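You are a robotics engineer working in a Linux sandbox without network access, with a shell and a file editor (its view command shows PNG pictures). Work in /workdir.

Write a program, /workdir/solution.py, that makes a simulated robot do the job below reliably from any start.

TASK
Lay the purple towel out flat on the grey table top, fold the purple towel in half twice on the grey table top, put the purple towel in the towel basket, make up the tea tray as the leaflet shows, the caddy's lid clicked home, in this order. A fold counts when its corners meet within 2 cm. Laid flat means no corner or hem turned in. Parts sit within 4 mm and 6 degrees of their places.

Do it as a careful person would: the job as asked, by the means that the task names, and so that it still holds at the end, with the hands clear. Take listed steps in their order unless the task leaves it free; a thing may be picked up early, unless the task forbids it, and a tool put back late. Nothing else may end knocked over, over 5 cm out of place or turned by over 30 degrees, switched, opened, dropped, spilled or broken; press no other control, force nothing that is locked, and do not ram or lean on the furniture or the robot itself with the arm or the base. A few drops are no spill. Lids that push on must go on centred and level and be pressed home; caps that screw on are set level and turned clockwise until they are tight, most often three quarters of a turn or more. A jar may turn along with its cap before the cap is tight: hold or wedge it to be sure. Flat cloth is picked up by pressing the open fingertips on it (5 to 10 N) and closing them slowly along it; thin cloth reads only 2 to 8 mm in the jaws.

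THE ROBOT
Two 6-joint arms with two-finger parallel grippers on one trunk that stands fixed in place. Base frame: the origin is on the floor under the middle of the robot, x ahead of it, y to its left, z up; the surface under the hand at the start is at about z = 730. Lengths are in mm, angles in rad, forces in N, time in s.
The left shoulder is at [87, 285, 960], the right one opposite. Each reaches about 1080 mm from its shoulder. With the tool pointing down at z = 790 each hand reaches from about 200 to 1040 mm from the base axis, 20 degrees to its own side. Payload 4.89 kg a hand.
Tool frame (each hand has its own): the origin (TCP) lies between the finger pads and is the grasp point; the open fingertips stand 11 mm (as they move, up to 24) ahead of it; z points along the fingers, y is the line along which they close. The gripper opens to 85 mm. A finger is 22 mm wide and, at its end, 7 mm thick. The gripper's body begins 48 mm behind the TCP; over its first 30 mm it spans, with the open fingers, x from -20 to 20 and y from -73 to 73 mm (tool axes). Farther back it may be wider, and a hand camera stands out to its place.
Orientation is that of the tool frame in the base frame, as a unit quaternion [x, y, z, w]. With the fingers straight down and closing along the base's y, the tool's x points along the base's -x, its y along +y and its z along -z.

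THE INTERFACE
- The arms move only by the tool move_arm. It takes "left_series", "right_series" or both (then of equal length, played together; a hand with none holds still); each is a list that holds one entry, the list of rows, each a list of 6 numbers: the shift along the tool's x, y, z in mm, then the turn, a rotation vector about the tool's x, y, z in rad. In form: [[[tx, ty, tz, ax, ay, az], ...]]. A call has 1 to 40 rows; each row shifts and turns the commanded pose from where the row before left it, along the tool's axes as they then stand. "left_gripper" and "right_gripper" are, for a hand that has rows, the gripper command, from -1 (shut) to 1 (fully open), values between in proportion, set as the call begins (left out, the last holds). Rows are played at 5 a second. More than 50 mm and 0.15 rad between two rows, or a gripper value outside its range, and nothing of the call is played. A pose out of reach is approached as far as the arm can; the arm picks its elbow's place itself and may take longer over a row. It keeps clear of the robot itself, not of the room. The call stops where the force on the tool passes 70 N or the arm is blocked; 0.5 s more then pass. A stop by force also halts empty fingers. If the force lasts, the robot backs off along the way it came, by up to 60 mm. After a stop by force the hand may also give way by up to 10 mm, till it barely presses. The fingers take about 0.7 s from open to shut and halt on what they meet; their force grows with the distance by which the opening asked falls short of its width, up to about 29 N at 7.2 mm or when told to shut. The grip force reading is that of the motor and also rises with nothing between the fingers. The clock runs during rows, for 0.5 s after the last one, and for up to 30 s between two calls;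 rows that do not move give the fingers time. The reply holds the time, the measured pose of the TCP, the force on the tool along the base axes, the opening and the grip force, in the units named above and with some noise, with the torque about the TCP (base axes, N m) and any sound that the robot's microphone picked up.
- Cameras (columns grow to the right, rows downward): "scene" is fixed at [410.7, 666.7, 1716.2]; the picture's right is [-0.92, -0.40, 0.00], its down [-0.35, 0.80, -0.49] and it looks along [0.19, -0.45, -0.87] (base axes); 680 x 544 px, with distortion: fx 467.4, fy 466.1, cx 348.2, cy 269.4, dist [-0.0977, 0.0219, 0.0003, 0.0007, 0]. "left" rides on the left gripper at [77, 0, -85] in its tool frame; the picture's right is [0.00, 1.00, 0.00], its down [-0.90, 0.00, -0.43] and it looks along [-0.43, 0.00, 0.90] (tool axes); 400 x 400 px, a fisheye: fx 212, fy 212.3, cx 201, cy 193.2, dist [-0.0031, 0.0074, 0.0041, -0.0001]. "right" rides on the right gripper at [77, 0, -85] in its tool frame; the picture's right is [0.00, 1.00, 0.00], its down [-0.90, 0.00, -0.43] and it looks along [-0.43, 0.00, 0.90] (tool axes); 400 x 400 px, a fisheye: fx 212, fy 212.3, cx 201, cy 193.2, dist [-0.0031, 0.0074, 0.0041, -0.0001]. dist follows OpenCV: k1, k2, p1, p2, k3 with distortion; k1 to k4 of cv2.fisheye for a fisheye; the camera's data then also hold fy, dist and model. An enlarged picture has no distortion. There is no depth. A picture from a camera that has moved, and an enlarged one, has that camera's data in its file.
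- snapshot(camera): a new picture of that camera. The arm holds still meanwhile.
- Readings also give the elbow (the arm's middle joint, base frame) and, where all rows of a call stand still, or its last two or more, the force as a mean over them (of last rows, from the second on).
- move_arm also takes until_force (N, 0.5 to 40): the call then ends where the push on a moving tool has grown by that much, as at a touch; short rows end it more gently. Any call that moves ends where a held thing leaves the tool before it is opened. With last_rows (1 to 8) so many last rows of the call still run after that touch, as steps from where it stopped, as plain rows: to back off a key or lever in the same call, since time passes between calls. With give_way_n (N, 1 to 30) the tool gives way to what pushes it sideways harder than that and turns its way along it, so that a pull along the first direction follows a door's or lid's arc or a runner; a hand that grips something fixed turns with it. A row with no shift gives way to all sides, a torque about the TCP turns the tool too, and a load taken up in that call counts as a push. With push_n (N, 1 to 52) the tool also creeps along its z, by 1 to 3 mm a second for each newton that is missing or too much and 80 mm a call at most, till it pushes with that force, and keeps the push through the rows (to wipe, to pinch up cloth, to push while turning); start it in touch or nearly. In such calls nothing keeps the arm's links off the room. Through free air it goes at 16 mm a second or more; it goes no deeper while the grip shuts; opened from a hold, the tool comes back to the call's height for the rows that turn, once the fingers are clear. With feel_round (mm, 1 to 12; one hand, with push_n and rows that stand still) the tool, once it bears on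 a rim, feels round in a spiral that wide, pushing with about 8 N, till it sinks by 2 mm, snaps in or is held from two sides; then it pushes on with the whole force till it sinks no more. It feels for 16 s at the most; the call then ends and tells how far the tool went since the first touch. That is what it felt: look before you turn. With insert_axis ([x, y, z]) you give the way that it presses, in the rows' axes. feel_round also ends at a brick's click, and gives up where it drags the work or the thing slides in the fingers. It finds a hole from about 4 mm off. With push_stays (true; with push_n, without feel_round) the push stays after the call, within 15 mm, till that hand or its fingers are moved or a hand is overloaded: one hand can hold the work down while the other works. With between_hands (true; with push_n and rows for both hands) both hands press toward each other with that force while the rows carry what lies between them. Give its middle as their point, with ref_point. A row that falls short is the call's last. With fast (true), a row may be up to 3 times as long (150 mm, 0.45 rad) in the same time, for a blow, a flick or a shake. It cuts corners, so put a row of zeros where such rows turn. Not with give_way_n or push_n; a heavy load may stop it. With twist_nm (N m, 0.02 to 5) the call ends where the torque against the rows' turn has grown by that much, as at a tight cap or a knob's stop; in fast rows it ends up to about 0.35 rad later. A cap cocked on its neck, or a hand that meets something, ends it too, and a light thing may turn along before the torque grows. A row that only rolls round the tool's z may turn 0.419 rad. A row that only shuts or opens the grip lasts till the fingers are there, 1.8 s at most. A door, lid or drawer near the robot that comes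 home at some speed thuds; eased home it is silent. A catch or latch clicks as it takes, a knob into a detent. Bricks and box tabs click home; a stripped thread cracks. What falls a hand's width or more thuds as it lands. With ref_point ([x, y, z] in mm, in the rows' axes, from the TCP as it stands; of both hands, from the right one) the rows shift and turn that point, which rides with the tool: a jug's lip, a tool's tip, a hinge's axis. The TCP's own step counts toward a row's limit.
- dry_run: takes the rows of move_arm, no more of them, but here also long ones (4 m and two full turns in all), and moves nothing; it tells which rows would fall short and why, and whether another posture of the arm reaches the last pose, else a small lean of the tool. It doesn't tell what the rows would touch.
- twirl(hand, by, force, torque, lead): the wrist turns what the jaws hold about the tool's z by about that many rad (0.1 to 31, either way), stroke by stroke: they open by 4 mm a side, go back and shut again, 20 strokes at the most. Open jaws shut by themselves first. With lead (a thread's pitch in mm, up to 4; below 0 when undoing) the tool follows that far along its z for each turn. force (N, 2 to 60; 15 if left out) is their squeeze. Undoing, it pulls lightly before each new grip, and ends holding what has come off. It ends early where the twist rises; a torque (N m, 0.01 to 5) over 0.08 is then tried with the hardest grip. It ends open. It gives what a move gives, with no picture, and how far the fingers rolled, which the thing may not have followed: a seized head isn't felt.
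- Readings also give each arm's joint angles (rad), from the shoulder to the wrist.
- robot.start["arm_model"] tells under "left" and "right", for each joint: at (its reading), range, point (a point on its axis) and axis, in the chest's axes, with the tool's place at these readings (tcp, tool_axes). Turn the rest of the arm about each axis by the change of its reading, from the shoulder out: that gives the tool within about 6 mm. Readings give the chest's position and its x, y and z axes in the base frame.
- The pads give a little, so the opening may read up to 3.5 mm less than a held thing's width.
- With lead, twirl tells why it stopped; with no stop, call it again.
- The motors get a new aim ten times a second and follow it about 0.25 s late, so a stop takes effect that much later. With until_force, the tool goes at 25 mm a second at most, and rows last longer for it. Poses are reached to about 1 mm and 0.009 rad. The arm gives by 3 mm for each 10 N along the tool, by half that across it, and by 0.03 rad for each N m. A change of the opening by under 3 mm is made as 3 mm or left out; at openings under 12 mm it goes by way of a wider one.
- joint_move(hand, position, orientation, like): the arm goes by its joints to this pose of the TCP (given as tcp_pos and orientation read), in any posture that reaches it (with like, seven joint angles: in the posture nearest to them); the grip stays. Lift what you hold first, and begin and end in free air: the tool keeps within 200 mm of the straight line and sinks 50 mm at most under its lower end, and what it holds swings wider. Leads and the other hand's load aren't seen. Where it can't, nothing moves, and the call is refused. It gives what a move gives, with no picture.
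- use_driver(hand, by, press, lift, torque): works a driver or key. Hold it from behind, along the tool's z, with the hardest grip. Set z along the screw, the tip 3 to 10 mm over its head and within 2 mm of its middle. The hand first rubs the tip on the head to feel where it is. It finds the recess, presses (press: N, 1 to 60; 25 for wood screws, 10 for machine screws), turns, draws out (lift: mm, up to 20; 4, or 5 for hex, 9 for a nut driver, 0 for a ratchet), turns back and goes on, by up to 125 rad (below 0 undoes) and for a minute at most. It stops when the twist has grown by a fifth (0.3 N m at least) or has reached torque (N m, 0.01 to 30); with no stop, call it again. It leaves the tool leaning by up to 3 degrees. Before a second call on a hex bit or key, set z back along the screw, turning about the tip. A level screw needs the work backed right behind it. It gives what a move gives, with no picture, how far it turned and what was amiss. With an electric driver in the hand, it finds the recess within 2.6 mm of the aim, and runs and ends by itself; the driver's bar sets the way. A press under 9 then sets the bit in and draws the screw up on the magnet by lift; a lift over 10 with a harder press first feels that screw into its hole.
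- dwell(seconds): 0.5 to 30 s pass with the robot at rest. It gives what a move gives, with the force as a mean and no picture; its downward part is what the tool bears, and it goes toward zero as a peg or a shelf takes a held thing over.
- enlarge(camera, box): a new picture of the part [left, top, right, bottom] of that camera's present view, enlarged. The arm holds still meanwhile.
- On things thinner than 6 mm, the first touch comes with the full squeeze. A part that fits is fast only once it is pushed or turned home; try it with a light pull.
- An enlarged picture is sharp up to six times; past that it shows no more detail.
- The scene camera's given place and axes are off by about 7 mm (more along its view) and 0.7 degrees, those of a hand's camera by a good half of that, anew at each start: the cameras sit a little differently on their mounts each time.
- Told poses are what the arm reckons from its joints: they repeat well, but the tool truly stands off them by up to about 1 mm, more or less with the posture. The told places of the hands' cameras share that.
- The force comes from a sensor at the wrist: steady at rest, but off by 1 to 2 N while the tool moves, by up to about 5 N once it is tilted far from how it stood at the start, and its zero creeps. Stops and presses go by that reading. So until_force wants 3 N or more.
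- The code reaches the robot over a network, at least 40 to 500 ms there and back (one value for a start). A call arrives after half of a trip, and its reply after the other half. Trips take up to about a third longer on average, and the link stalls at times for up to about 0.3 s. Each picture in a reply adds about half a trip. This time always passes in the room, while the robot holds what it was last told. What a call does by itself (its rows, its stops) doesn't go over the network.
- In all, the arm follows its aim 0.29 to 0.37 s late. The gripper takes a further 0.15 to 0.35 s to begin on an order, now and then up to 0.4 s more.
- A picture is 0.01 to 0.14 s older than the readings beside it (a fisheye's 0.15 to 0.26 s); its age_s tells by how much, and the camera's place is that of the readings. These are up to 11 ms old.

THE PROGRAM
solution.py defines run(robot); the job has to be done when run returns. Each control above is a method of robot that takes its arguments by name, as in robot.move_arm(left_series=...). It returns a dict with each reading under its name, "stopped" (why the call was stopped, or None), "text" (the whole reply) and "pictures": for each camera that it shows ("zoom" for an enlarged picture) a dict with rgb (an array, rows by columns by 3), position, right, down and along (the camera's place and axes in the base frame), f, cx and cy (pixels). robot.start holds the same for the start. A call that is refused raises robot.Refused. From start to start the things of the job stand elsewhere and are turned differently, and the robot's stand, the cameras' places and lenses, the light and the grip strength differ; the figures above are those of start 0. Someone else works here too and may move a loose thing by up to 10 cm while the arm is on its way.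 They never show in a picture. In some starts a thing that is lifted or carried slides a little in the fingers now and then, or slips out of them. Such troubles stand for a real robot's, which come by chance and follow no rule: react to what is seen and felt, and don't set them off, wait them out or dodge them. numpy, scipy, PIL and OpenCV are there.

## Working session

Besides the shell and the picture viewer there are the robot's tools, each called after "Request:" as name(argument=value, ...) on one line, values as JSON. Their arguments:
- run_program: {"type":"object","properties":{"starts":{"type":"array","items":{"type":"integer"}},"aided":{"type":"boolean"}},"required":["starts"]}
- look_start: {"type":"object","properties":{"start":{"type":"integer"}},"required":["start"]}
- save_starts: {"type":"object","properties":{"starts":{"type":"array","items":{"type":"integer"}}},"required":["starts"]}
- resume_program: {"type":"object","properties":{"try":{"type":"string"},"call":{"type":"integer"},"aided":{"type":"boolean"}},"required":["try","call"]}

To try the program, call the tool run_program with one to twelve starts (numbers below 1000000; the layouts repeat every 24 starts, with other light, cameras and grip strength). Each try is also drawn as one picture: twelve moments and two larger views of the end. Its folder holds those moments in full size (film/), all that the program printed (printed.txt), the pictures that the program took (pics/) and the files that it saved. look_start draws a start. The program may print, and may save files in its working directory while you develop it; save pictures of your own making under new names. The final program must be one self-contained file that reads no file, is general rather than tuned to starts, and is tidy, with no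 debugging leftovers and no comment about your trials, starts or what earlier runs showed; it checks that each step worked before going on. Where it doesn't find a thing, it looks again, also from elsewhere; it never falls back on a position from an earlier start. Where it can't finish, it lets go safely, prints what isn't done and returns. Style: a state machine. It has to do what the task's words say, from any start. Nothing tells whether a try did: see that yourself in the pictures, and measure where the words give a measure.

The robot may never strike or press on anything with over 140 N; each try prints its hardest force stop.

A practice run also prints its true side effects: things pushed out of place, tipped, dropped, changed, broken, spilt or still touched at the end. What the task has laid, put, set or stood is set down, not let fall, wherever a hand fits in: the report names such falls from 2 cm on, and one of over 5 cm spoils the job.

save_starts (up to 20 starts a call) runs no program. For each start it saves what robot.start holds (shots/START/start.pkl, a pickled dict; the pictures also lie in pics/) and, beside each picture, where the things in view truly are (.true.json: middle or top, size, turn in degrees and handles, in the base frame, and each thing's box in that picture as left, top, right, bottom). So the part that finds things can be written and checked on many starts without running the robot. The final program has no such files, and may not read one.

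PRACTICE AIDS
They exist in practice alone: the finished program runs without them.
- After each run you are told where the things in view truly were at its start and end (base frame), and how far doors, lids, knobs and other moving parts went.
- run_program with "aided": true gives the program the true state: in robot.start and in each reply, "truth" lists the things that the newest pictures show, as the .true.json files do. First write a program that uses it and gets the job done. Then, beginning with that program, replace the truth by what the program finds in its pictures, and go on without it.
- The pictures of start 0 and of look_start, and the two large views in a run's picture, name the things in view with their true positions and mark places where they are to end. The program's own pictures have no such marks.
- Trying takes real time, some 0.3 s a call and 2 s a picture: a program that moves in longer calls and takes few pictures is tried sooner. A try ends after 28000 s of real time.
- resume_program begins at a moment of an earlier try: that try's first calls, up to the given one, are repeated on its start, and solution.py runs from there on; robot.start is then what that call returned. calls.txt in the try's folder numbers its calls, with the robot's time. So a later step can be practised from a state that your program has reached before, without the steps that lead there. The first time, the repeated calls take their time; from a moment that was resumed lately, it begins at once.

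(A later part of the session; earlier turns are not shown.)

```bash
cd /workdir && ls && ls runs | tail -15 && wc -l src/* && cat mk.sh res.sh exp/full.py
```

```text
bak
exp
mk.sh
pics
res.sh
runs
shots
solution.py
src
start0
tmp
056_start92
057_start92
058_start92
060_start120
060_start121
060_start122
060_start123
060_start124
060_start125
060_start127
060_start128
060_start136
060_start141
060_start142
060_start143
   211 src/a2_view.py
   182 src/a3_things.py
    89 src/a4_world.py
   151 src/a_geometry.py
   225 src/b_rig.py
   201 src/c_survey.py
   146 src/d_plan.py
   122 src/dev.py
   254 src/e_parts.py
   374 src/f_towel.py
   227 src/g_job.py
  2182 total
#!/bin/bash
# dev build: core modules + dev + experiment
cd /workdir; cat $(ls src/[a-z]*_*.py | LC_ALL=C sort -t_ -k1,1) src/dev.py "$@" > solution.py; python3 -c "import solution"
#!/bin/bash
# res.sh RUN CALL exp.py : dev build with the saved state of that call embedded
cd /workdir; python3 - "$1" "$2" <<'PY' > tmp/state.py
import sys,pickle,base64
s=pickle.load(open('/workdir/shots/0/start.pkl','rb'))
print('SAVED=pickle.loads(__import__("base64").b64decode(%r))'%base64.b64encode(open(f'/workdir/runs/{sys.argv[1]}/state{sys.argv[2]}.pkl','rb').read()))
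print('MODEL=pickle.loads(__import__("base64").b64decode(%r))'%base64.b64encode(pickle.dumps(s['arm_model'])))
print('CALL0=',sys.argv[2])
PY
./mk.sh tmp/state.py "${@:3}"
def run(robot):
    TUNES.update(surveys=5,skip=4,calls=800)
    dev_run(robot)
```

```bash
cd /workdir && cat src/a_geometry.py src/a2_view.py src/a3_things.py
```

```text
"""Fold the purple towel into its basket, then make up the tea tray.

Lengths are in mm and angles in degrees, in the robot's base frame. A tool pose
is [x, y, z, yaw, lean, roll]: with all angles zero the fingers point straight
down and close along y. Lean tips them toward the yawed x, roll toward the yawed y.
"""
from collections import Counter
from dataclasses import dataclass
from itertools import chain, product

import cv2
import numpy as np
from scipy.optimize import least_squares
from scipy.spatial.transform import Rotation

SIDES = ("left", "right")
OTHER = {"left": "right", "right": "left"}
UP = np.array([0.0, 0.0, 1.0])
TOOL_DOWN = np.diag([-1.0, 1.0, -1.0])
CAMERA_ON_TOOL = np.array([77.0, 0.0, -85.0])
FULL_OPEN = 85.0
TABLE_Z = 730.0
TABLE_LENGTH = 1360.0
TABLE_MARGIN = 10.0


class Trouble(Exception):
    """A step did not work and has to be tried afresh."""


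class Slip(Trouble):
    """The hand felt something leave its fingers."""


class Replan(Trouble):
    """A step has to be planned anew, but what is known of the table still holds."""


# ---------------------------------------------------------------- geometry

def unit(vector):
    vector = np.asarray(vector, float)
    return vector / max(np.linalg.norm(vector), 1e-9)


def distance(a, b):
    return float(np.linalg.norm(np.asarray(a, float)[:2] - np.asarray(b, float)[:2]))


def heading(angle):
    angle = np.radians(angle)
    return np.stack([np.cos(angle), np.sin(angle)], -1)


def bearing(vector):
    return float(np.degrees(np.arctan2(vector[1], vector[0])))


def wrap(angle, period=360.0):
    return (angle + period / 2) % period - period / 2


def turned(points, angle):
    """Points (x, y or x, y, z) turned about the vertical."""
    points = np.array(points, float)
    cos, sin = heading(angle)
    points[..., :2] = points[..., :2] @ np.array([[cos, sin], [-sin, cos]])
    return points


def at_height(points, z):
    points = np.asarray(points, float)[..., :2]
    return np.concatenate([points, np.broadcast_to(z, points.shape[:-1])[..., None]], -1)


def segment_gap(points, a, b):
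    """Distance of points from the line segment a-b, in plan."""
    offsets = np.asarray(points, float)[..., :2] - a[:2]
    along = b[:2] - a[:2]
    share = np.clip(offsets @ along / max(along @ along, 1e-9), 0, 1)
    return np.linalg.norm(offsets - share[..., None] * along, axis=-1)


def box_gap(points, centre, yaw, half):
    """Distance of points from a rectangle, in plan; negative inside."""
    excess = np.abs(turned(np.asarray(points, float)[..., :2] - centre[:2], -yaw)) - half
    return np.linalg.norm(np.maximum(excess, 0), axis=-1) + np.minimum(excess.max(-1), 0)


def rotation(vector):
    return cv2.Rodrigues(np.array(vector, float))[0]


def tool_axes(pose):
    yaw, lean, roll = np.radians(pose[3:])
    return rotation([0, 0, yaw]) @ rotation([roll, -lean, 0]) @ TOOL_DOWN


def pose_from(position, axes):
    fingers = axes[:, 2]
    tilt = unit(fingers[:2]) * np.arccos(np.clip(-fingers[2], -1, 1))
    upright = rotation([-tilt[1], tilt[0], 0]) @ axes @ TOOL_DOWN
    yaw = bearing(upright[:2, 0])
    return np.array([*position, yaw, *np.degrees(turned(tilt, -yaw))])


def shifted(pose, shift):
    return np.concatenate([pose[:3] + shift, pose[3:]])


def with_height(pose, z):
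    return shifted(pose, UP * (z - pose[2]))


def backed_off(pose, length):
    return shifted(pose, -length * tool_axes(pose)[:, 2])


def carried(pose, start, end):
    """A pose moved along with a thing that goes from one place (x, y, z, yaw) to another."""
    turn = end[3] - start[3]
    return np.array([*(end[:3] + turned(pose[:3] - start[:3], turn)), pose[3] + turn, *pose[4:]])


def local_point(place, offset):
    """A point given in a thing's own frame, in the base frame."""
    return place[:3] + turned(offset, place[3])


def tips_ahead(width):
    """How far the fingertips stand ahead of the TCP at an opening."""
    return float(np.interp(width, [0, 20, 40, 60, 85], [24, 23.5, 21.5, 18, 11]))


def tip_pose(tip, width, yaw, lean=0.0, roll=0.0):
    """The tool pose that puts the middle of the fingertips at a point."""
    return backed_off(np.array([*tip, yaw, lean, roll], float), tips_ahead(width))


def gripper_points(width):
    """Points on the gripper's hull, in tool axes."""
    half, tip = width / 2, tips_ahead(width)
    rows = [(11, half + 1, tip), (11, half + 7, tip), (8, half + 14, tip - 6),
            (11, half + 7, tip - 20), (8, half + 14, tip - 22), (13, half + 14, tip - 40),
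            (15, half + 33, tip - 45), (15, (half + 105) / 2, tip - 68), (15, 71, tip - 88),
            (20, 20, -48), (38, 20, -100), (20, 38, -100), (45, 20, -170), (20, 45, -170)]
    points = [(sx * x, sy * y, z) for x, y, z in rows for sx in (-1, 0, 1) for sy in (-1, 1)]
    camera = [(63, -93), (85, -82), (100, -110), (-31, -83), (-57, -83)]
    return np.array(points + [(x, y, z) for x, z in camera for y in (-19, 0, 19)], float)


# ------------------------------------------------------------------ pictures

# Colours as a range of hue and a least saturation, both taken against the table's grey.
COLOURS = {"purple": (-100, -35, 0.15), "red": (-30, 15, 0.14), "clay": (5, 32, 0.18),
           "copper": (32, 60, 0.22), "warm": (10, 110, 0.16), "yellow": (55, 110, 0.16),
           "green": (120, 205, 0.11)}
# Greys as a greatest saturation; steel takes on some colour from what it mirrors.
GREYS = {"plain": 0.17, "steel": 0.3}


class View:
    """A picture with its camera, corrected for how the camera sits on its mount."""

    def __init__(self, picture, mount=np.zeros(6), grey=None):
        self.picture = picture
        self.rgb = np.asarray(picture["rgb"])
        axes = np.array([picture["right"], picture["down"], picture["along"]], float).T
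        self.position = picture["position"] + axes @ mount[:3]
        self.axes = axes @ rotation(np.radians(mount[3:]))
        self.focal = np.array([picture["f"], picture.get("fy", picture["f"])], float)
        self.middle = np.array([picture["cx"], picture["cy"]], float)
        self.fisheye = picture["dist"] if picture.get("model") == "fisheye" else None
        self.tones = np.log(cv2.GaussianBlur(self.rgb.astype(np.float32), (0, 0), 0.8) + 12)
        self.grey = self._commonest_grey() if grey is None else grey
        self.masks = {}

    def _commonest_grey(self):
        tones = self.tones.reshape(-1, 3)
        tones = tones[tones[:, 1] > np.median(tones[:, 1]) - 0.3]
        tints = -np.diff(tones, axis=1)
        tint = np.array([0.05, 0.09])
        for window in (0.22, 0.12, 0.06, 0.04):
            apart = np.linalg.norm(tints - tint, axis=1)
            near = apart <= max(window, apart.min())
            tint = np.median(tints[near], 0)
        return np.median(tones[near, 1]) + np.array([tint[0], 0, -tint[1]])

    def mask(self, colour):
        """Where the picture has one of COLOURS or GREYS, is "dark", or has "no ..." of these."""
        if colour not in self.masks:
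            red, green, blue = np.moveaxis(self.tones - self.grey, -1, 0)
            saturation = np.hypot(red - green, green - blue)
            if colour.startswith("no "):
                found = self.mask(colour[3:]) == 0
            elif colour == "dark":
                found = green < -0.55
            elif colour in GREYS:
                found = saturation < GREYS[colour]
            else:
                first, last, least = COLOURS[colour]
                hue = np.degrees(np.arctan2(green - blue, red - green))
                found = ((hue - first) % 360 < last - first) & (saturation > least)
            self.masks[colour] = found.astype(np.float32)
        return self.masks[colour]

    def project(self, points):
        local = (np.asarray(points, float) - self.position) @ self.axes
        if self.fisheye is None:
            return local[..., :2] / np.maximum(local[..., 2:], 1e-3) * self.focal + self.middle
        off_axis = np.linalg.norm(local[..., :2], axis=-1, keepdims=True) + 1e-9
        angle = np.arctan2(off_axis, local[..., 2:])
        bent = angle * np.polyval([*self.fisheye[::-1], 1], angle ** 2)
        return local[..., :2] / off_axis * bent * self.focal + self.middle

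    def sample(self, image, points):
        """An image's values where points appear in it; zero outside of it."""
        pixels = self.project(points).astype(np.float32).reshape(-1, points.shape[-2], 2)
        image = np.asarray(image, np.float32)
        values = [cv2.remap(image, pixels[first:first + 30000], None, cv2.INTER_LINEAR)
                  for first in range(0, len(pixels), 30000)]
        return np.concatenate(values).reshape(points.shape[:-1] + image.shape[2:])

    def shows(self, points, margin=2):
        pixels = self.project(points)
        return np.all((pixels > margin) & (pixels < self.rgb.shape[0] - 1 - margin), -1)

    def share(self, colour, points):
        """The share of points that have a colour; zero unless half of them are in view."""
        seen = self.shows(points).sum(-1)
        having = self.sample(self.mask(colour), points).sum(-1)
        return np.where(2 * seen >= points.shape[-2], having / np.maximum(seen, 1), 0)

    def edge_strength(self, points, normals, blur, signed=False):
        """How clearly the picture changes (if signed: brightens) along the normals, up to 1."""
        ahead, behind = points + normals * blur, points - normals * blur
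        step = self.sample(self.tones, ahead) - self.sample(self.tones, behind)
        step = step.mean(-1) if signed else np.linalg.norm(step, axis=-1)
        return step / (np.abs(step) + 0.2) * self.shows(ahead) * self.shows(behind)

    def fit(self, shape, place, span, turn_span=0.0, depth_span=None):
        """Move a shape's outline onto the picture's edges, coarse to fine. A place is (x, y, z, yaw).

        Gives the place at its first height, how clear the edges are, and how much
        farther along the line of sight the outline's size says that it is.
        """
        outline, depth_span = shape.outline, depth_span or shape.depth_span
        lift = UP * outline[0, :, 2].mean()
        middle, yaw, depth = place[:3] + lift, place[3], 0.0
        sight = np.linalg.norm(middle - self.position)
        pixel = sight / self.focal[0]
        size = np.linalg.norm(outline[0, :, :2], axis=-1).max()
        step = min(span / 4, 1.2 + size / 100)
        while True:
            turn_step, depth_step = np.degrees(step / size), step * sight / size / 2
            grid = np.meshgrid(ticks(span, step), ticks(span, step))
            middles = middle + at_height(np.stack(grid, -1).reshape(-1, 2), 0.0)
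            trials = []
            for turn, deeper in product(yaw + ticks(turn_span, turn_step),
                                        depth + ticks(depth_span, depth_step)):
                points, normals = turned(outline, turn)
                origins = middles + (middles - self.position) * deeper / sight - lift
                scores = self.edge_strength(points + origins[:, None], normals,
                                            max(step * 0.7, pixel), shape.signed).mean(-1)
                trials.append((scores.max(), tuple(middles[scores.argmax()]), turn, deeper))
            score, middle, yaw, depth = max(trials)
            if step < 0.2:
                break
            span, turn_span, depth_span = step, min(turn_step, turn_span), min(depth_step, depth_span)
            step /= 2.5
        points, normals = turned(outline, yaw)
        points = points + middle + (middle - self.position) * depth / sight - lift
        clutter = self.edge_strength(points, turned(normals, 90), pixel, shape.signed).mean()
        return np.array([*(middle - lift), yaw]), score - clutter, depth

    def find(self, shape, centre, radius, count=1):
        """The best places of a shape round a point (x, y, z of its foot), with their scores."""
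        grid = np.meshgrid(*[ticks(radius, shape.spacing)] * 2)
        spots = centre[:3] + at_height(np.stack(grid, -1).reshape(-1, 2), 0.0)
        spots = spots[self.shows(spots + UP * shape.outline[0, :, 2].mean())]
        found = []
        for yaw in np.arange(0, shape.period or 1, shape.turn_step or 1):
            left, merit = spots, np.ones(len(spots))
            for colour, points, least in shape.patches:
                if len(left):
                    share = self.share(colour, turned(points, yaw) + left[:, None])
                    left, merit = left[share >= least], (merit * np.minimum(share / least, 1.25))[share >= least]
            if len(left):
                points, normals = turned(shape.outline, yaw)
                merit *= self.edge_strength(points + left[:, None], normals,
                                            shape.spacing * 0.6, shape.signed).mean(-1)
                found += [(value, *spot, yaw) for value, spot in zip(merit, left)]
        found = np.array(sorted(found, reverse=True)).reshape(-1, 5)[:, 1:]
        results = []
        while len(found) and len(results) < count + 2:
            place, score, _ = self.fit(shape, found[0], shape.spacing * 1.2, shape.turn_step)
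            results.append((place, score))
            found = found[(np.linalg.norm(found[:, :2] - found[0, :2], axis=1) > shape.spacing * 2.5)
                          | (np.abs(wrap(found[:, 3] - found[0, 3])) > 45)]
        best = []
        for place, score in sorted(results, key=lambda result: -result[1]):
            if score > shape.least_score and all(distance(place, other) > 40 for other, _ in best):
                best.append((place, score))
        return best[:count]


def ticks(span, step):
    count = np.ceil(span / step - 1e-6)
    return np.linspace(-span, span, int(2 * count + 1))


def circle(radius, z, centre=(0, 0), count=48):
    """An outline: points and the normals at them."""
    normals = at_height(heading(np.arange(count) * 360 / count), 0.0)
    return np.array([normals * radius + [*centre, z], normals])


def rectangle(half, z, centre=(0, 0), spacing=8.0, corner=3.0):
    sides = []
    for quarter in range(4):
        depth, length = half[quarter % 2], half[1 - quarter % 2] - corner
        along = np.linspace(-length, length, int(2 * length / spacing) + 2)
        sides.append(turned([[(depth, y, z) for y in along], [(1, 0, 0)] * len(along)], 90 * quarter))
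    outline = joined(*sides)
    outline[0, :, :2] += centre
    return outline


def dark_ring(inner, outer, z, centre):
    inside = circle(inner, z, centre, 24)
    return joined(np.array([inside[0], -inside[1]]), circle(outer, z, centre, 24))


def joined(*outlines):
    return np.concatenate(outlines, 1)


def ring(inner, outer, z, count=24):
    """Points spread evenly over a level ring or disc."""
    order = np.arange(count)
    radii = np.sqrt(inner ** 2 + (outer ** 2 - inner ** 2) * (order + 0.5) / count)
    return at_height(heading(order * 137.5) * radii[:, None], z)


def line(start, end, count=8):
    return np.linspace(start, end, count, dtype=float)


@dataclass
class Shape:
    """How a thing looks from above: its edges, and patches of (colour, points, least share)."""

    outline: np.ndarray
    patches: list
    signed: bool = False
    least_score: float = 0.25
    spacing: float = 4.0
    period: float = 0.0
    turn_step: float = 0.0
    depth_span: float = 4.0


# -------------------------------------------------------------------- things
# Each thing is described in its own frame: the origin is the middle of its foot.

TRAY_HALF = np.array([120.0, 90.0])
TRAY_FLOOR = 8.0
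BASKET_HALF = np.array([105.0, 105.0])
TEAPOT_SEAT, CADDY_SEAT, SWEET_SEAT = (-45, 22), (66, 42), (-62, -60)
CUP_SEATS = ((15, -50), (80, -35))
TOWEL_SIDE = 316.0
LEAFLET_WIDTH = 420.0
HANDLE_SIDES = np.array([line((9 * side, -56, 44), (11.5 * side, -77, 53), 10) for side in (-1, 1)])
BRACKETS = joined(rectangle((45.3, 14.9), 2, spacing=4), rectangle((41, 10.9), 2, spacing=4) * [[[1]], [[-1]]])
BASKET_RIM = joined(rectangle(BASKET_HALF, 28, corner=20), rectangle(BASKET_HALF - 4, 28, corner=20))

SHAPES = {
    "teapot": Shape(joined(circle(27.8, 60), circle(31, 60, count=24)),
                    [("clay", ring(31, 39, 52), 0.55), ("dark", ring(0, 22, 60), 0.5)]),
    "strainer": Shape(joined(circle(23.6, 38), circle(31.2, 38)),
                      [("dark", ring(12, 22, 38), 0.15), ("steel", ring(0, 30, 38), 0.85),
                       ("no dark", ring(25.5, 29.5, 38), 0.6), ("no green", ring(0, 22, 38), 0.7)]),
    "teapot lid": Shape(circle(29, 8),
                        [("clay", ring(0, 25, 10), 0.8), ("no clay", ring(34, 40, 8), 0.7)]),
    "caddy": Shape(joined(circle(22.2, 64.5), circle(24.8, 64.5, count=24)),
                   [("dark", ring(0, 18, 64), 0.8), ("no warm", ring(0, 18, 64), 0.6),
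                    ("warm", circle(27.5, 50, count=24)[0], 0.12)]),
    "inner lid": Shape(joined(circle(25, 8), circle(6.3, 17.5, count=24)),
                       [("yellow", ring(0, 4, 16, 8), 0.6), ("steel", ring(12, 22, 8), 0.7)]),
    "outer lid": Shape(circle(28.7, 31),
                       [("warm", ring(0, 25, 31), 0.6), ("copper", ring(0, 26, 31), 0.2),
                        ("no clay", ring(0, 25, 31), 0.6), ("no warm", ring(40, 46, 20), 0.5)]),
    "cup": Shape(joined(circle(24.8, 56), circle(27.5, 56, count=24)),
                 [("green", ring(17, 26, 56), 0.6), ("no warm", circle(27.5, 50, count=24)[0], 0.92)]),
    "sweet": Shape(rectangle((40, 10), 17, spacing=4),
                   [("yellow", line((-36, 0, 17), (-28, 0, 17), 3), 0.6),
                    ("yellow", line((28, 0, 17), (36, 0, 17), 3), 0.6),
                    ("no yellow", line((-16, 0, 17), (16, 0, 17)), 0.7),
                    ("no yellow", rectangle((54, 25), 10, spacing=20)[0], 0.7)],
                   period=180, turn_step=8),
    "tray": Shape(joined(rectangle(TRAY_HALF, 20, spacing=12),
                         dark_ring(29.2, 33.6, 10, TEAPOT_SEAT), dark_ring(29.8, 34.2, 10, CADDY_SEAT),
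                         *[dark_ring(19.2, 23.5, 10, seat) for seat in CUP_SEATS]),
                  [("red", rectangle(TRAY_HALF - 8, 14, spacing=120, corner=25)[0], 0.55),
                   ("red", rectangle(TRAY_HALF - 6, 16, spacing=30)[0], 0.55),
                   ("no red", rectangle(TRAY_HALF + 12, 16, spacing=30)[0], 0.85)],
                  signed=True, least_score=0.2, spacing=8, period=360, turn_step=4, depth_span=0),
    "tray rim": Shape(rectangle(TRAY_HALF, 20, spacing=5),
                      [("red", rectangle(TRAY_HALF - 6, 16, spacing=30)[0], 0.55)], signed=True, depth_span=0),
    "basket": Shape(BASKET_RIM,
                    [("warm", rectangle(BASKET_HALF - 12, 20, spacing=120, corner=15)[0], 0.85),
                     ("yellow", ring(0, 90, 4), 0.5),
                     ("no warm", rectangle(BASKET_HALF + 14, 20, spacing=30)[0], 0.7)],
                    least_score=0.15, spacing=8, period=90, turn_step=4.5),
    "full basket": Shape(BASKET_RIM,
                         [("purple", ring(0, 60, 20, 8), 0.3),
                          ("warm", rectangle(BASKET_HALF - 6, 24, spacing=30)[0], 0.4),
                          ("no warm", rectangle(BASKET_HALF + 14, 20, spacing=30)[0], 0.7)],
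                         least_score=0.12, spacing=8, period=90, turn_step=4.5),
    "large ring": Shape(dark_ring(29.5, 33.9, 3, (0, 0)), [], signed=True),
    "small ring": Shape(dark_ring(19.2, 23.5, 3, (0, 0)), [], signed=True),
    "brackets": Shape(BRACKETS[:, np.abs(BRACKETS[0, :, 0]) > 22], [], signed=True, least_score=0.15, depth_span=0),
}


@dataclass
class Build:
    """A part's bulk as upright discs (x, y, radius, height), and how the fingers hold it."""

    discs: list
    tip_z: float
    width: float

    def fills(self, opening):
        return abs(opening - self.width) < min(5.0, 0.6 * self.width)


BUILDS = {
    "teapot": Build([(0, 0, 45, 52), (0, 0, 32, 60), (-54, 0, 11, 62),
                     (0, -54, 11, 54), (0, -66, 12, 60), (0, -77, 13, 66)], 46, 5.7),
    "strainer": Build([(0, 0, 32, 38)], 34, 62),
    "teapot lid": Build([(0, 0, 29, 14), (0, 0, 9, 29)], 19, 15.6),
    "caddy": Build([(0, 0, 29, 64)], 30, 58),
    "inner lid": Build([(0, 0, 25, 8), (0, 0, 7, 18)], 9, 12.9),
    "outer lid": Build([(0, 0, 29, 31)], 15, 56.7),
    "cup": Build([(0, 0, 28, 56)], 36, 55),
    "sweet": Build([(x, 0, 12.5, 17) for x in (-30, -15, 0, 15, 30)], 9, 20),
}


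@dataclass
class Step:
    """A step of the leaflet: what goes where on the tray, how high, and into what.

    A part that touches higher above its place than the slack is not in; the rim is that much above it.
    """

    kind: str
    seat: tuple
    z: float
    socket: str
    socket_z: float = TRAY_FLOOR
    slack: float = 2.8
    rim: float = 6.5


LEAFLET = [
    Step("teapot", TEAPOT_SEAT, TRAY_FLOOR, "large ring"),
    Step("strainer", TEAPOT_SEAT, 32, "teapot", slack=7, rim=32),
    Step("teapot lid", TEAPOT_SEAT, 63, "strainer", 32),
    Step("caddy", CADDY_SEAT, TRAY_FLOOR, "large ring"),
    Step("inner lid", CADDY_SEAT, 66, "caddy"),
    Step("outer lid", CADDY_SEAT, 58, "inner lid", 66, slack=7, rim=16.5),
    Step("cup", CUP_SEATS[0], TRAY_FLOOR, "small ring"),
    Step("cup", CUP_SEATS[1], TRAY_FLOOR, "small ring"),
    Step("sweet", SWEET_SEAT, TRAY_FLOOR, "brackets"),
]


def teapot_yaw(view, place):
    """The turn at which the handle's two sides lie on edges with clay between them, or None."""
    yaws = np.arange(0, 360, 0.5)
    sides = np.array([turned(HANDLE_SIDES, yaw) for yaw in yaws]) + place[:3]
    normals = at_height(heading(yaws), 0.0)[:, None, None]
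    edges = np.sqrt(view.edge_strength(sides, normals, 1.2).mean(-1).prod(-1))
    scores = edges * view.share("clay", sides.mean(1))
    return yaws[scores.argmax()] if scores.max() > 0.35 else None


def sweet_yaw(view, place):
    """The turn at which the label's first and densest character lies toward -x."""
    patch = at_height(np.stack(np.meshgrid(np.linspace(-20, -12, 17), ticks(7, 0.5)), -1), 17)
    inks = []
    for yaw in (place[3], place[3] + 180):
        light = view.sample(view.tones.mean(-1), turned(patch, yaw) + place[:3])
        ink = light.max(0) - light
        inks.append(ink.mean() / np.sqrt(ink.max() + 1e-6))
    return place[3] + 180 * int(np.argmax(inks))


def spot(view, kind, centre, radius, count=1):
    """Where things of a kind stand round a point: a list of (place, score)."""
    found = []
    for place, score in view.find(SHAPES[kind], centre, radius, count):
        yaw = {"teapot": teapot_yaw, "sweet": sweet_yaw}.get(kind, lambda *_: place[3])(view, place)
        if yaw is not None:
            found.append((np.array([*place[:3], wrap(yaw)]), score))
    return found


def confirm(view, kind, place, span=8.0, turn_span=0.0):
    """The exact place of a thing that is expected close to a place, or None."""
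    shape = SHAPES[kind]
    place, score = view.fit(shape, place, span, turn_span)[:2]
    for colour, points, least in shape.patches[:1]:
        if view.share(colour, local_point(place, points)) < 0.7 * least:
            return None
    return place if score > shape.least_score else None


def towel_outline(view, centre, z, tray):
    """The outline of the largest purple patch and whether all of it is in view."""
    axis = ticks(330, 1.5)
    points = at_height(np.stack(np.meshgrid(axis, axis), -1) + centre[:2], z)
    purple = (view.sample(view.mask("purple"), points) > 0.5) & (box_gap(points, tray, tray[3], TRAY_HALF) > 0)
    purple = cv2.morphologyEx(purple.astype(np.uint8), cv2.MORPH_CLOSE, np.ones((5, 5), np.uint8))
    contours, _ = cv2.findContours(purple, cv2.RETR_EXTERNAL, cv2.CHAIN_APPROX_NONE)
    contour = max(contours, key=cv2.contourArea, default=None)
    if contour is None or cv2.contourArea(contour) * 1.5 ** 2 < 60 ** 2:
        return None, False
    outline = points[contour[:, 0, 1], contour[:, 0, 0]]
    return outline[:, :2], bool(view.shows(outline, 4).all())


def area(outline):
    return cv2.contourArea(outline.astype(np.float32))


def depth_inside(outline, points):
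    """How far points lie inside an outline; negative outside."""
    contour = outline.astype(np.float32)
    return np.array([cv2.pointPolygonTest(contour, (float(x), float(y)), True) for x, y in points])
```

```bash
cd /workdir && cat src/a4_world.py src/b_rig.py
```

```text
# --------------------------------------------------------------------- world

@dataclass(eq=False)
class Part:
    kind: str
    place: np.ndarray
    step: Step = None

    def discs(self):
        discs = np.array(BUILDS[self.kind].discs, float)
        discs[:, :2] = turned(discs[:, :2], self.place[3]) + self.place[:2]
        discs[:, 3] += self.place[2]
        return discs


def wall_discs(place, half, height):
    points = local_point(place, rectangle(half - 1.5, height, spacing=6, corner=0)[0])
    return np.insert(points, 2, 3.5, axis=1)


class World:
    """Where everything was last seen."""

    def __init__(self):
        self.front = self.left = self.right = None
        self.leaflet = self.tray = self.basket = self.towel = None
        self.parts = []

    def loose_parts(self):
        return [part for part in self.parts if part.step is None]

    def seated(self, step):
        return next((part for part in self.parts if part.step is step), None)

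    def top_parts(self):
        """The seated parts that nothing covers."""
        return list({step.seat: self.seated(step) for step in LEAFLET if self.seated(step)}.values())

    def set_tray(self, place):
        """Note the tray's place; what is seated on it goes along."""
        self.tray = place
        for part in self.parts:
            if part.step is not None:
                part.place = self.seat(part.step)

    def seat(self, step):
        return np.array([*local_point(self.tray, (*step.seat, step.z)), self.tray[3]])

    def towel_discs(self):
        low, high = self.towel.min(0), self.towel.max(0)
        grid = np.mgrid[low[0]:high[0]:20, low[1]:high[1]:20].reshape(2, -1).T
        return np.array([(*point, 14, TABLE_Z + min(30 + depth, 58))
                         for point, depth in zip(grid, depth_inside(self.towel, grid)) if depth > 4]).reshape(-1, 4)

    def discs(self, without=None):
        """Everything on the table as upright discs (x, y, radius, top), but for a part or the "towel"."""
        discs = [wall_discs(self.tray, TRAY_HALF, 20), wall_discs(self.basket, BASKET_HALF, 28)]
        discs += [part.discs() for part in self.parts if part is not without]
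        if self.towel is not None and without != "towel":
            discs.append(self.towel_discs())
        return np.concatenate(discs)

    def clearance(self, discs, pose, width):
        """The gripper's least gap to the discs, the table and the leaflet; height counts triple."""
        points = pose[:3] + gripper_points(width) @ tool_axes(pose).T
        discs = discs[np.linalg.norm(discs[:, :2] - pose[:2], axis=1) < 260]
        beside = np.linalg.norm(points[:, None, :2] - discs[:, :2], axis=-1) - discs[:, 2]
        gap = np.maximum(beside, 3 * (points[:, None, 2] - discs[:, 3])).min(initial=99)
        return min(gap, 3 * (points[:, 2].min() - TABLE_Z), self.leaflet_gap(points).min(),
                   points[:, 1].min() - self.right + 30)

    def leaflet_gap(self, points):
        """How far points are before or beside the leaflet, which leans back."""
        x, y, z = turned(points - self.leaflet[:3], -self.leaflet[3]).T
        return np.maximum(0.45 * z - x - 4, np.abs(y) - LEAFLET_WIDTH / 2 - 12)

    def room(self, discs, spots):
        """How much bare table there is round each spot."""
        gaps = (np.linalg.norm(spots[:, None, :2] - discs[:, :2], axis=-1) - discs[:, 2]).min(1)
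        return np.min([gaps, box_gap(spots, self.tray, self.tray[3], TRAY_HALF),
                       box_gap(spots, self.basket, self.basket[3], BASKET_HALF), self.border_gap(spots)], 0)

    def border_gap(self, points):
        """How far points are from the leaflet's foot and, generously, from the table's edges."""
        x, y = points[:, 0], points[:, 1]
        edges = np.min([x - self.front, self.left - y, y - self.right], 0)
        return np.minimum(edges + 18, self.leaflet_gap(at_height(points, TABLE_Z)))


# -------------------------------------------------------------------- robot

class Arm:
    """What one arm can reach without changing its posture."""

    ROLL_LIMIT = 166.0

    def __init__(self, side, start):
        model = start["arm_model"][side]
        point, axis = np.array(model["point"]), np.array(model["axis"])
        across = axis[1]

        def in_plane(vector):
            return np.linalg.norm(vector - across * (vector @ across))

        self.base = point[0] + start["chest position"]
        self.offset = (point[5] - point[0]) @ across
        self.span = in_plane(point[3] - point[1]) + in_plane(point[4] - point[3])
        self.wrist_link = abs((point[6] - point[5]) @ axis[5])
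        self.hand_length = abs((model["tcp"] - point[5]) @ axis[6])
        self.right_limit = -520.0

    def posture(self, pose):
        """The forearm's far end, the normal of the arm's plane and the wrist's roll."""
        axes = tool_axes(pose)
        wrist = pose[:3] - self.hand_length * axes[:, 2] - self.base
        sine = np.clip(self.offset / np.hypot(*wrist[:2]), -1, 1)
        across = at_height(heading(bearing(wrist) - np.degrees(np.arcsin(sine)) + 90), 0.0)
        outward = unit(np.cross(axes[:, 2], across))
        roll = np.degrees(np.arctan2(-axes[:, 1] @ outward, -axes[:, 0] @ outward))
        return wrist - self.wrist_link * outward - self.offset * across, across, roll

    def reaches(self, pose, spare=10.0):
        forearm, across, roll = self.posture(pose)
        return bool(178 < np.linalg.norm(forearm) < self.span - spare
                    and abs(roll) < self.ROLL_LIMIT
                    and abs(tool_axes(pose)[:, 2] @ across) < 0.85
                    and self.base[1] + forearm[1] > self.right_limit)

    def within(self, pose):
        """The pose, drawn in toward the shoulder as far as the arm is too short for it."""
        inward = at_height(unit(self.base[:2] - pose[:2]), 0.0)
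        while np.linalg.norm(self.posture(pose)[0]) > self.span - 6 and distance(pose, self.base) > 400:
            pose = shifted(pose, inward * 3)
        return pose

    def unwound(self, pose):
        """The same pose, its yaw counted the way the wrist gets there."""
        _, across, roll = self.posture(pose)
        natural = bearing(across) - 90 + roll
        pose = np.array(pose, float)
        pose[3] = natural + wrap(pose[3] - natural)
        return pose


class Rig:
    """Moves, grips and pictures, in poses of the base frame."""

    SAFE_Z = 885.0
    VIEW_BIAS = 5.0

    def __init__(self, robot):
        self.robot = robot
        self.reading = robot.start
        self.snaps = 0
        self.arms = {side: Arm(side, robot.start) for side in SIDES}
        self.lenses = {side: robot.start["pictures"][side] for side in SIDES}
        self.mounts = {side: np.zeros(6) for side in SIDES}
        self.greys = {side: None for side in SIDES}
        self.rest_poses = {"left": np.array([370.0, 520, 1020, 0, 0, 0]),
                           "right": np.array([370.0, -380, 1020, 0, 0, 0])}
        self.camera_axes = {side: tool_axes(self.pose(side)).T @ View(self.lenses[side]).axes
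                            for side in SIDES}
        # Rows start from the commanded pose, which the measured one misses by a little.
        self.aims = {side: self.pose(side) for side in SIDES}

    def pose(self, side):
        axes = Rotation.from_quat(self.reading[side + "_orientation"]).as_matrix()
        return self.arms[side].unwound(pose_from(self.reading[side + "_tcp_pos"], axes))

    def width(self, side):
        return self.reading[side + "_grip_width"]

    def squeeze(self, side):
        return self.reading[side + "_grip_force"]

    def force(self, side):
        return np.array(self.reading[side + "_contact_force"])

    def move(self, paths, speed=220.0, grip=None, wait=0, **options):
        """Lead each hand through its poses, in step. True if a touch ended the move."""
        paths = {side: [self.arms[side].within(pose) for pose in poses] for side, poses in paths.items()}
        for _ in range(2):
            if self._play(paths, speed, grip, wait, options):
                return True
            paths = {side: poses[-1:] for side, poses in paths.items()
                     if poses and np.linalg.norm(self.pose(side)[:3] - poses[-1][:3]) > 20}
            if not paths or "push_n" in options:
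                return False
            NOTE("ASTRAY", {side: (self.pose(side), poses[-1]) for side, poses in paths.items()})
        raise Trouble(f"the {min(paths)} hand fell short of its goal")

    def _play(self, paths, speed, grip, wait, options):
        tracks = {side: [self.aims[side]] for side in paths}
        for goals in zip(*paths.values()):
            legs = {side: self.arms[side].unwound(goal) - tracks[side][-1]
                    for side, goal in zip(paths, goals)}
            count = max(max(np.linalg.norm(leg[:3]) * 5 / speed,
                            (abs(leg[3]) + np.linalg.norm(leg[4:])) / 8, 1)
                        for leg in legs.values())
            count = int(np.ceil(count))
            for side, leg in legs.items():
                origin = tracks[side][-1]
                tracks[side] += [origin + leg * (i + 1) / count for i in range(count)]
        series = {side: self._rows(track) + [[0.0] * 6] * wait for side, track in tracks.items()}
        for first in range(0, len(next(iter(series.values()))), 40):
            call = dict(options)
            for side, rows in series.items():
                call[side + "_series"] = [rows[first:first + 40]]
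                if grip is not None:
                    call[side + "_gripper"] = float(np.clip(2 * grip / FULL_OPEN - 1, -1, 1))
            self.reading = self.robot.move_arm(**call)
            self.snaps += "heard: snap" in self.reading["text"]
            stopped = self.reading["stopped"]
            for side, track in tracks.items():
                aim, pose = track[min(first + 40, len(track) - 1)], self.pose(side)
                astray = np.linalg.norm(pose - aim) > 4 or stopped or "push_n" in options
                self.aims[side] = pose if astray else aim
            if stopped and ("feel_round" in options and "it sank" in stopped
                            or "until_force" in options and "as was asked" in stopped):
                return True
            if stopped:
                raise (Slip if "left the tool" in stopped else Trouble)(stopped)
        return False

    @staticmethod
    def _rows(track):
        rows = []
        for here, there in zip(track, track[1:]):
            axes = tool_axes(here)
            turn = Rotation.from_matrix(axes.T @ tool_axes(there)).as_rotvec()
            rows.append([float(v) for v in (*(axes.T @ (there[:3] - here[:3])), *turn)])
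        return rows

    def go(self, side, *poses, **options):
        return self.move({side: list(poses)}, **options)

    def grip(self, sides, width, wait=3, **options):
        self.move({side: [] for side in sides}, grip=width, wait=wait, **options)

    def travel(self, goals, **options):
        """Take empty hands to poses, passing over everything on the table."""
        paths = {}
        for side, goal in goals.items():
            here = self.pose(side)
            paths[side] = [with_height(here, max(here[2], self.SAFE_Z)),
                           with_height(goal, max(goal[2], self.SAFE_Z)), goal]
        self.move(paths, **options)

    def rest(self, *sides):
        away = {side: self.rest_poses[side] for side in sides
                if np.linalg.norm(self.pose(side)[:3] - self.rest_poses[side][:3]) > 30}
        if away:
            self.travel(away)

    def withdraw(self):
        """Ease the fingers of a low hand open and draw it out upward."""
        for side in SIDES:
            pose = self.pose(side)
            if pose[2] < self.SAFE_Z - 5:
                self.grip([side], self.width(side) + 12)
                pose = backed_off(pose, 25)
                self.go(side, pose, with_height(pose, self.SAFE_Z + 25), speed=100)

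    def make_way(self, side, *poses):
        """Send the other hand to its rest if it is near where this one is going."""
        other = self.pose(OTHER[side])
        sign = 1 if side == "left" else -1
        if min(sign * (pose[1] - other[1]) for pose in (self.pose(side), *poses)) < 420:
            self.rest(OTHER[side])

    def view_pose(self, side, target, height, offset=(0.0, 0.0)):
        """A pose whose camera looks on a point from as nearly above as the arm allows."""
        arm = self.arms[side]
        inward = np.sign(self.rest_poses[side][1] * 0.5 - target[1])
        steps = [(back, aside) for back in range(0, 440, 30) for aside in range(0, 330, 40)]
        for back, aside in sorted(steps, key=lambda step: np.hypot(*step)):
            aside *= inward
            camera = np.array([target[0] - back + offset[0], target[1] + aside + offset[1],
                               TABLE_Z + height])
            lean, roll = np.degrees(np.arctan2(target[:2] - camera[:2], height))
            pose = np.array([*camera, 0, lean - self.VIEW_BIAS, roll / 2])
            pose = shifted(pose, -tool_axes(pose) @ CAMERA_ON_TOOL)
            if arm.reaches(pose):
                return pose
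        raise Trouble("no place to look from")

    def picture(self, side, target, radius):
        """An enlarged picture of what lies within a radius of a point."""
        pose = self.pose(side)
        axes = tool_axes(pose)
        lens = View(self.lenses[side])
        lens.position, lens.axes = pose[:3] + axes @ CAMERA_ON_TOOL, axes @ self.camera_axes[side]
        middle = lens.project(target)
        size = lens.rgb.shape[0]
        half = lens.focal[0] * np.arctan(radius / np.linalg.norm(target - lens.position))
        half = int(np.clip(half, size / 12, size / 3))
        left, top = (int(v) for v in np.clip(middle - half, 0, size - 2 * half))
        reply = self.robot.enlarge(camera=side, box=[left, top, left + 2 * half, top + 2 * half])
        return self.view(side, reply["pictures"]["zoom"])

    def view(self, side, picture):
        return View(picture, self.mounts[side], self.greys[side])

    def nearer(self, point):
        return min(SIDES, key=lambda side: distance(self.arms[side].base, point))

    def look(self, side, target, radius, height, offset=(0.0, 0.0)):
        target = at_height(target, TABLE_Z + 15)
        pose = self.view_pose(side, target, height, offset)
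        self.make_way(side, pose)
        self.travel({side: pose}, grip=FULL_OPEN, wait=2)
        return self.picture(side, target, radius)
```

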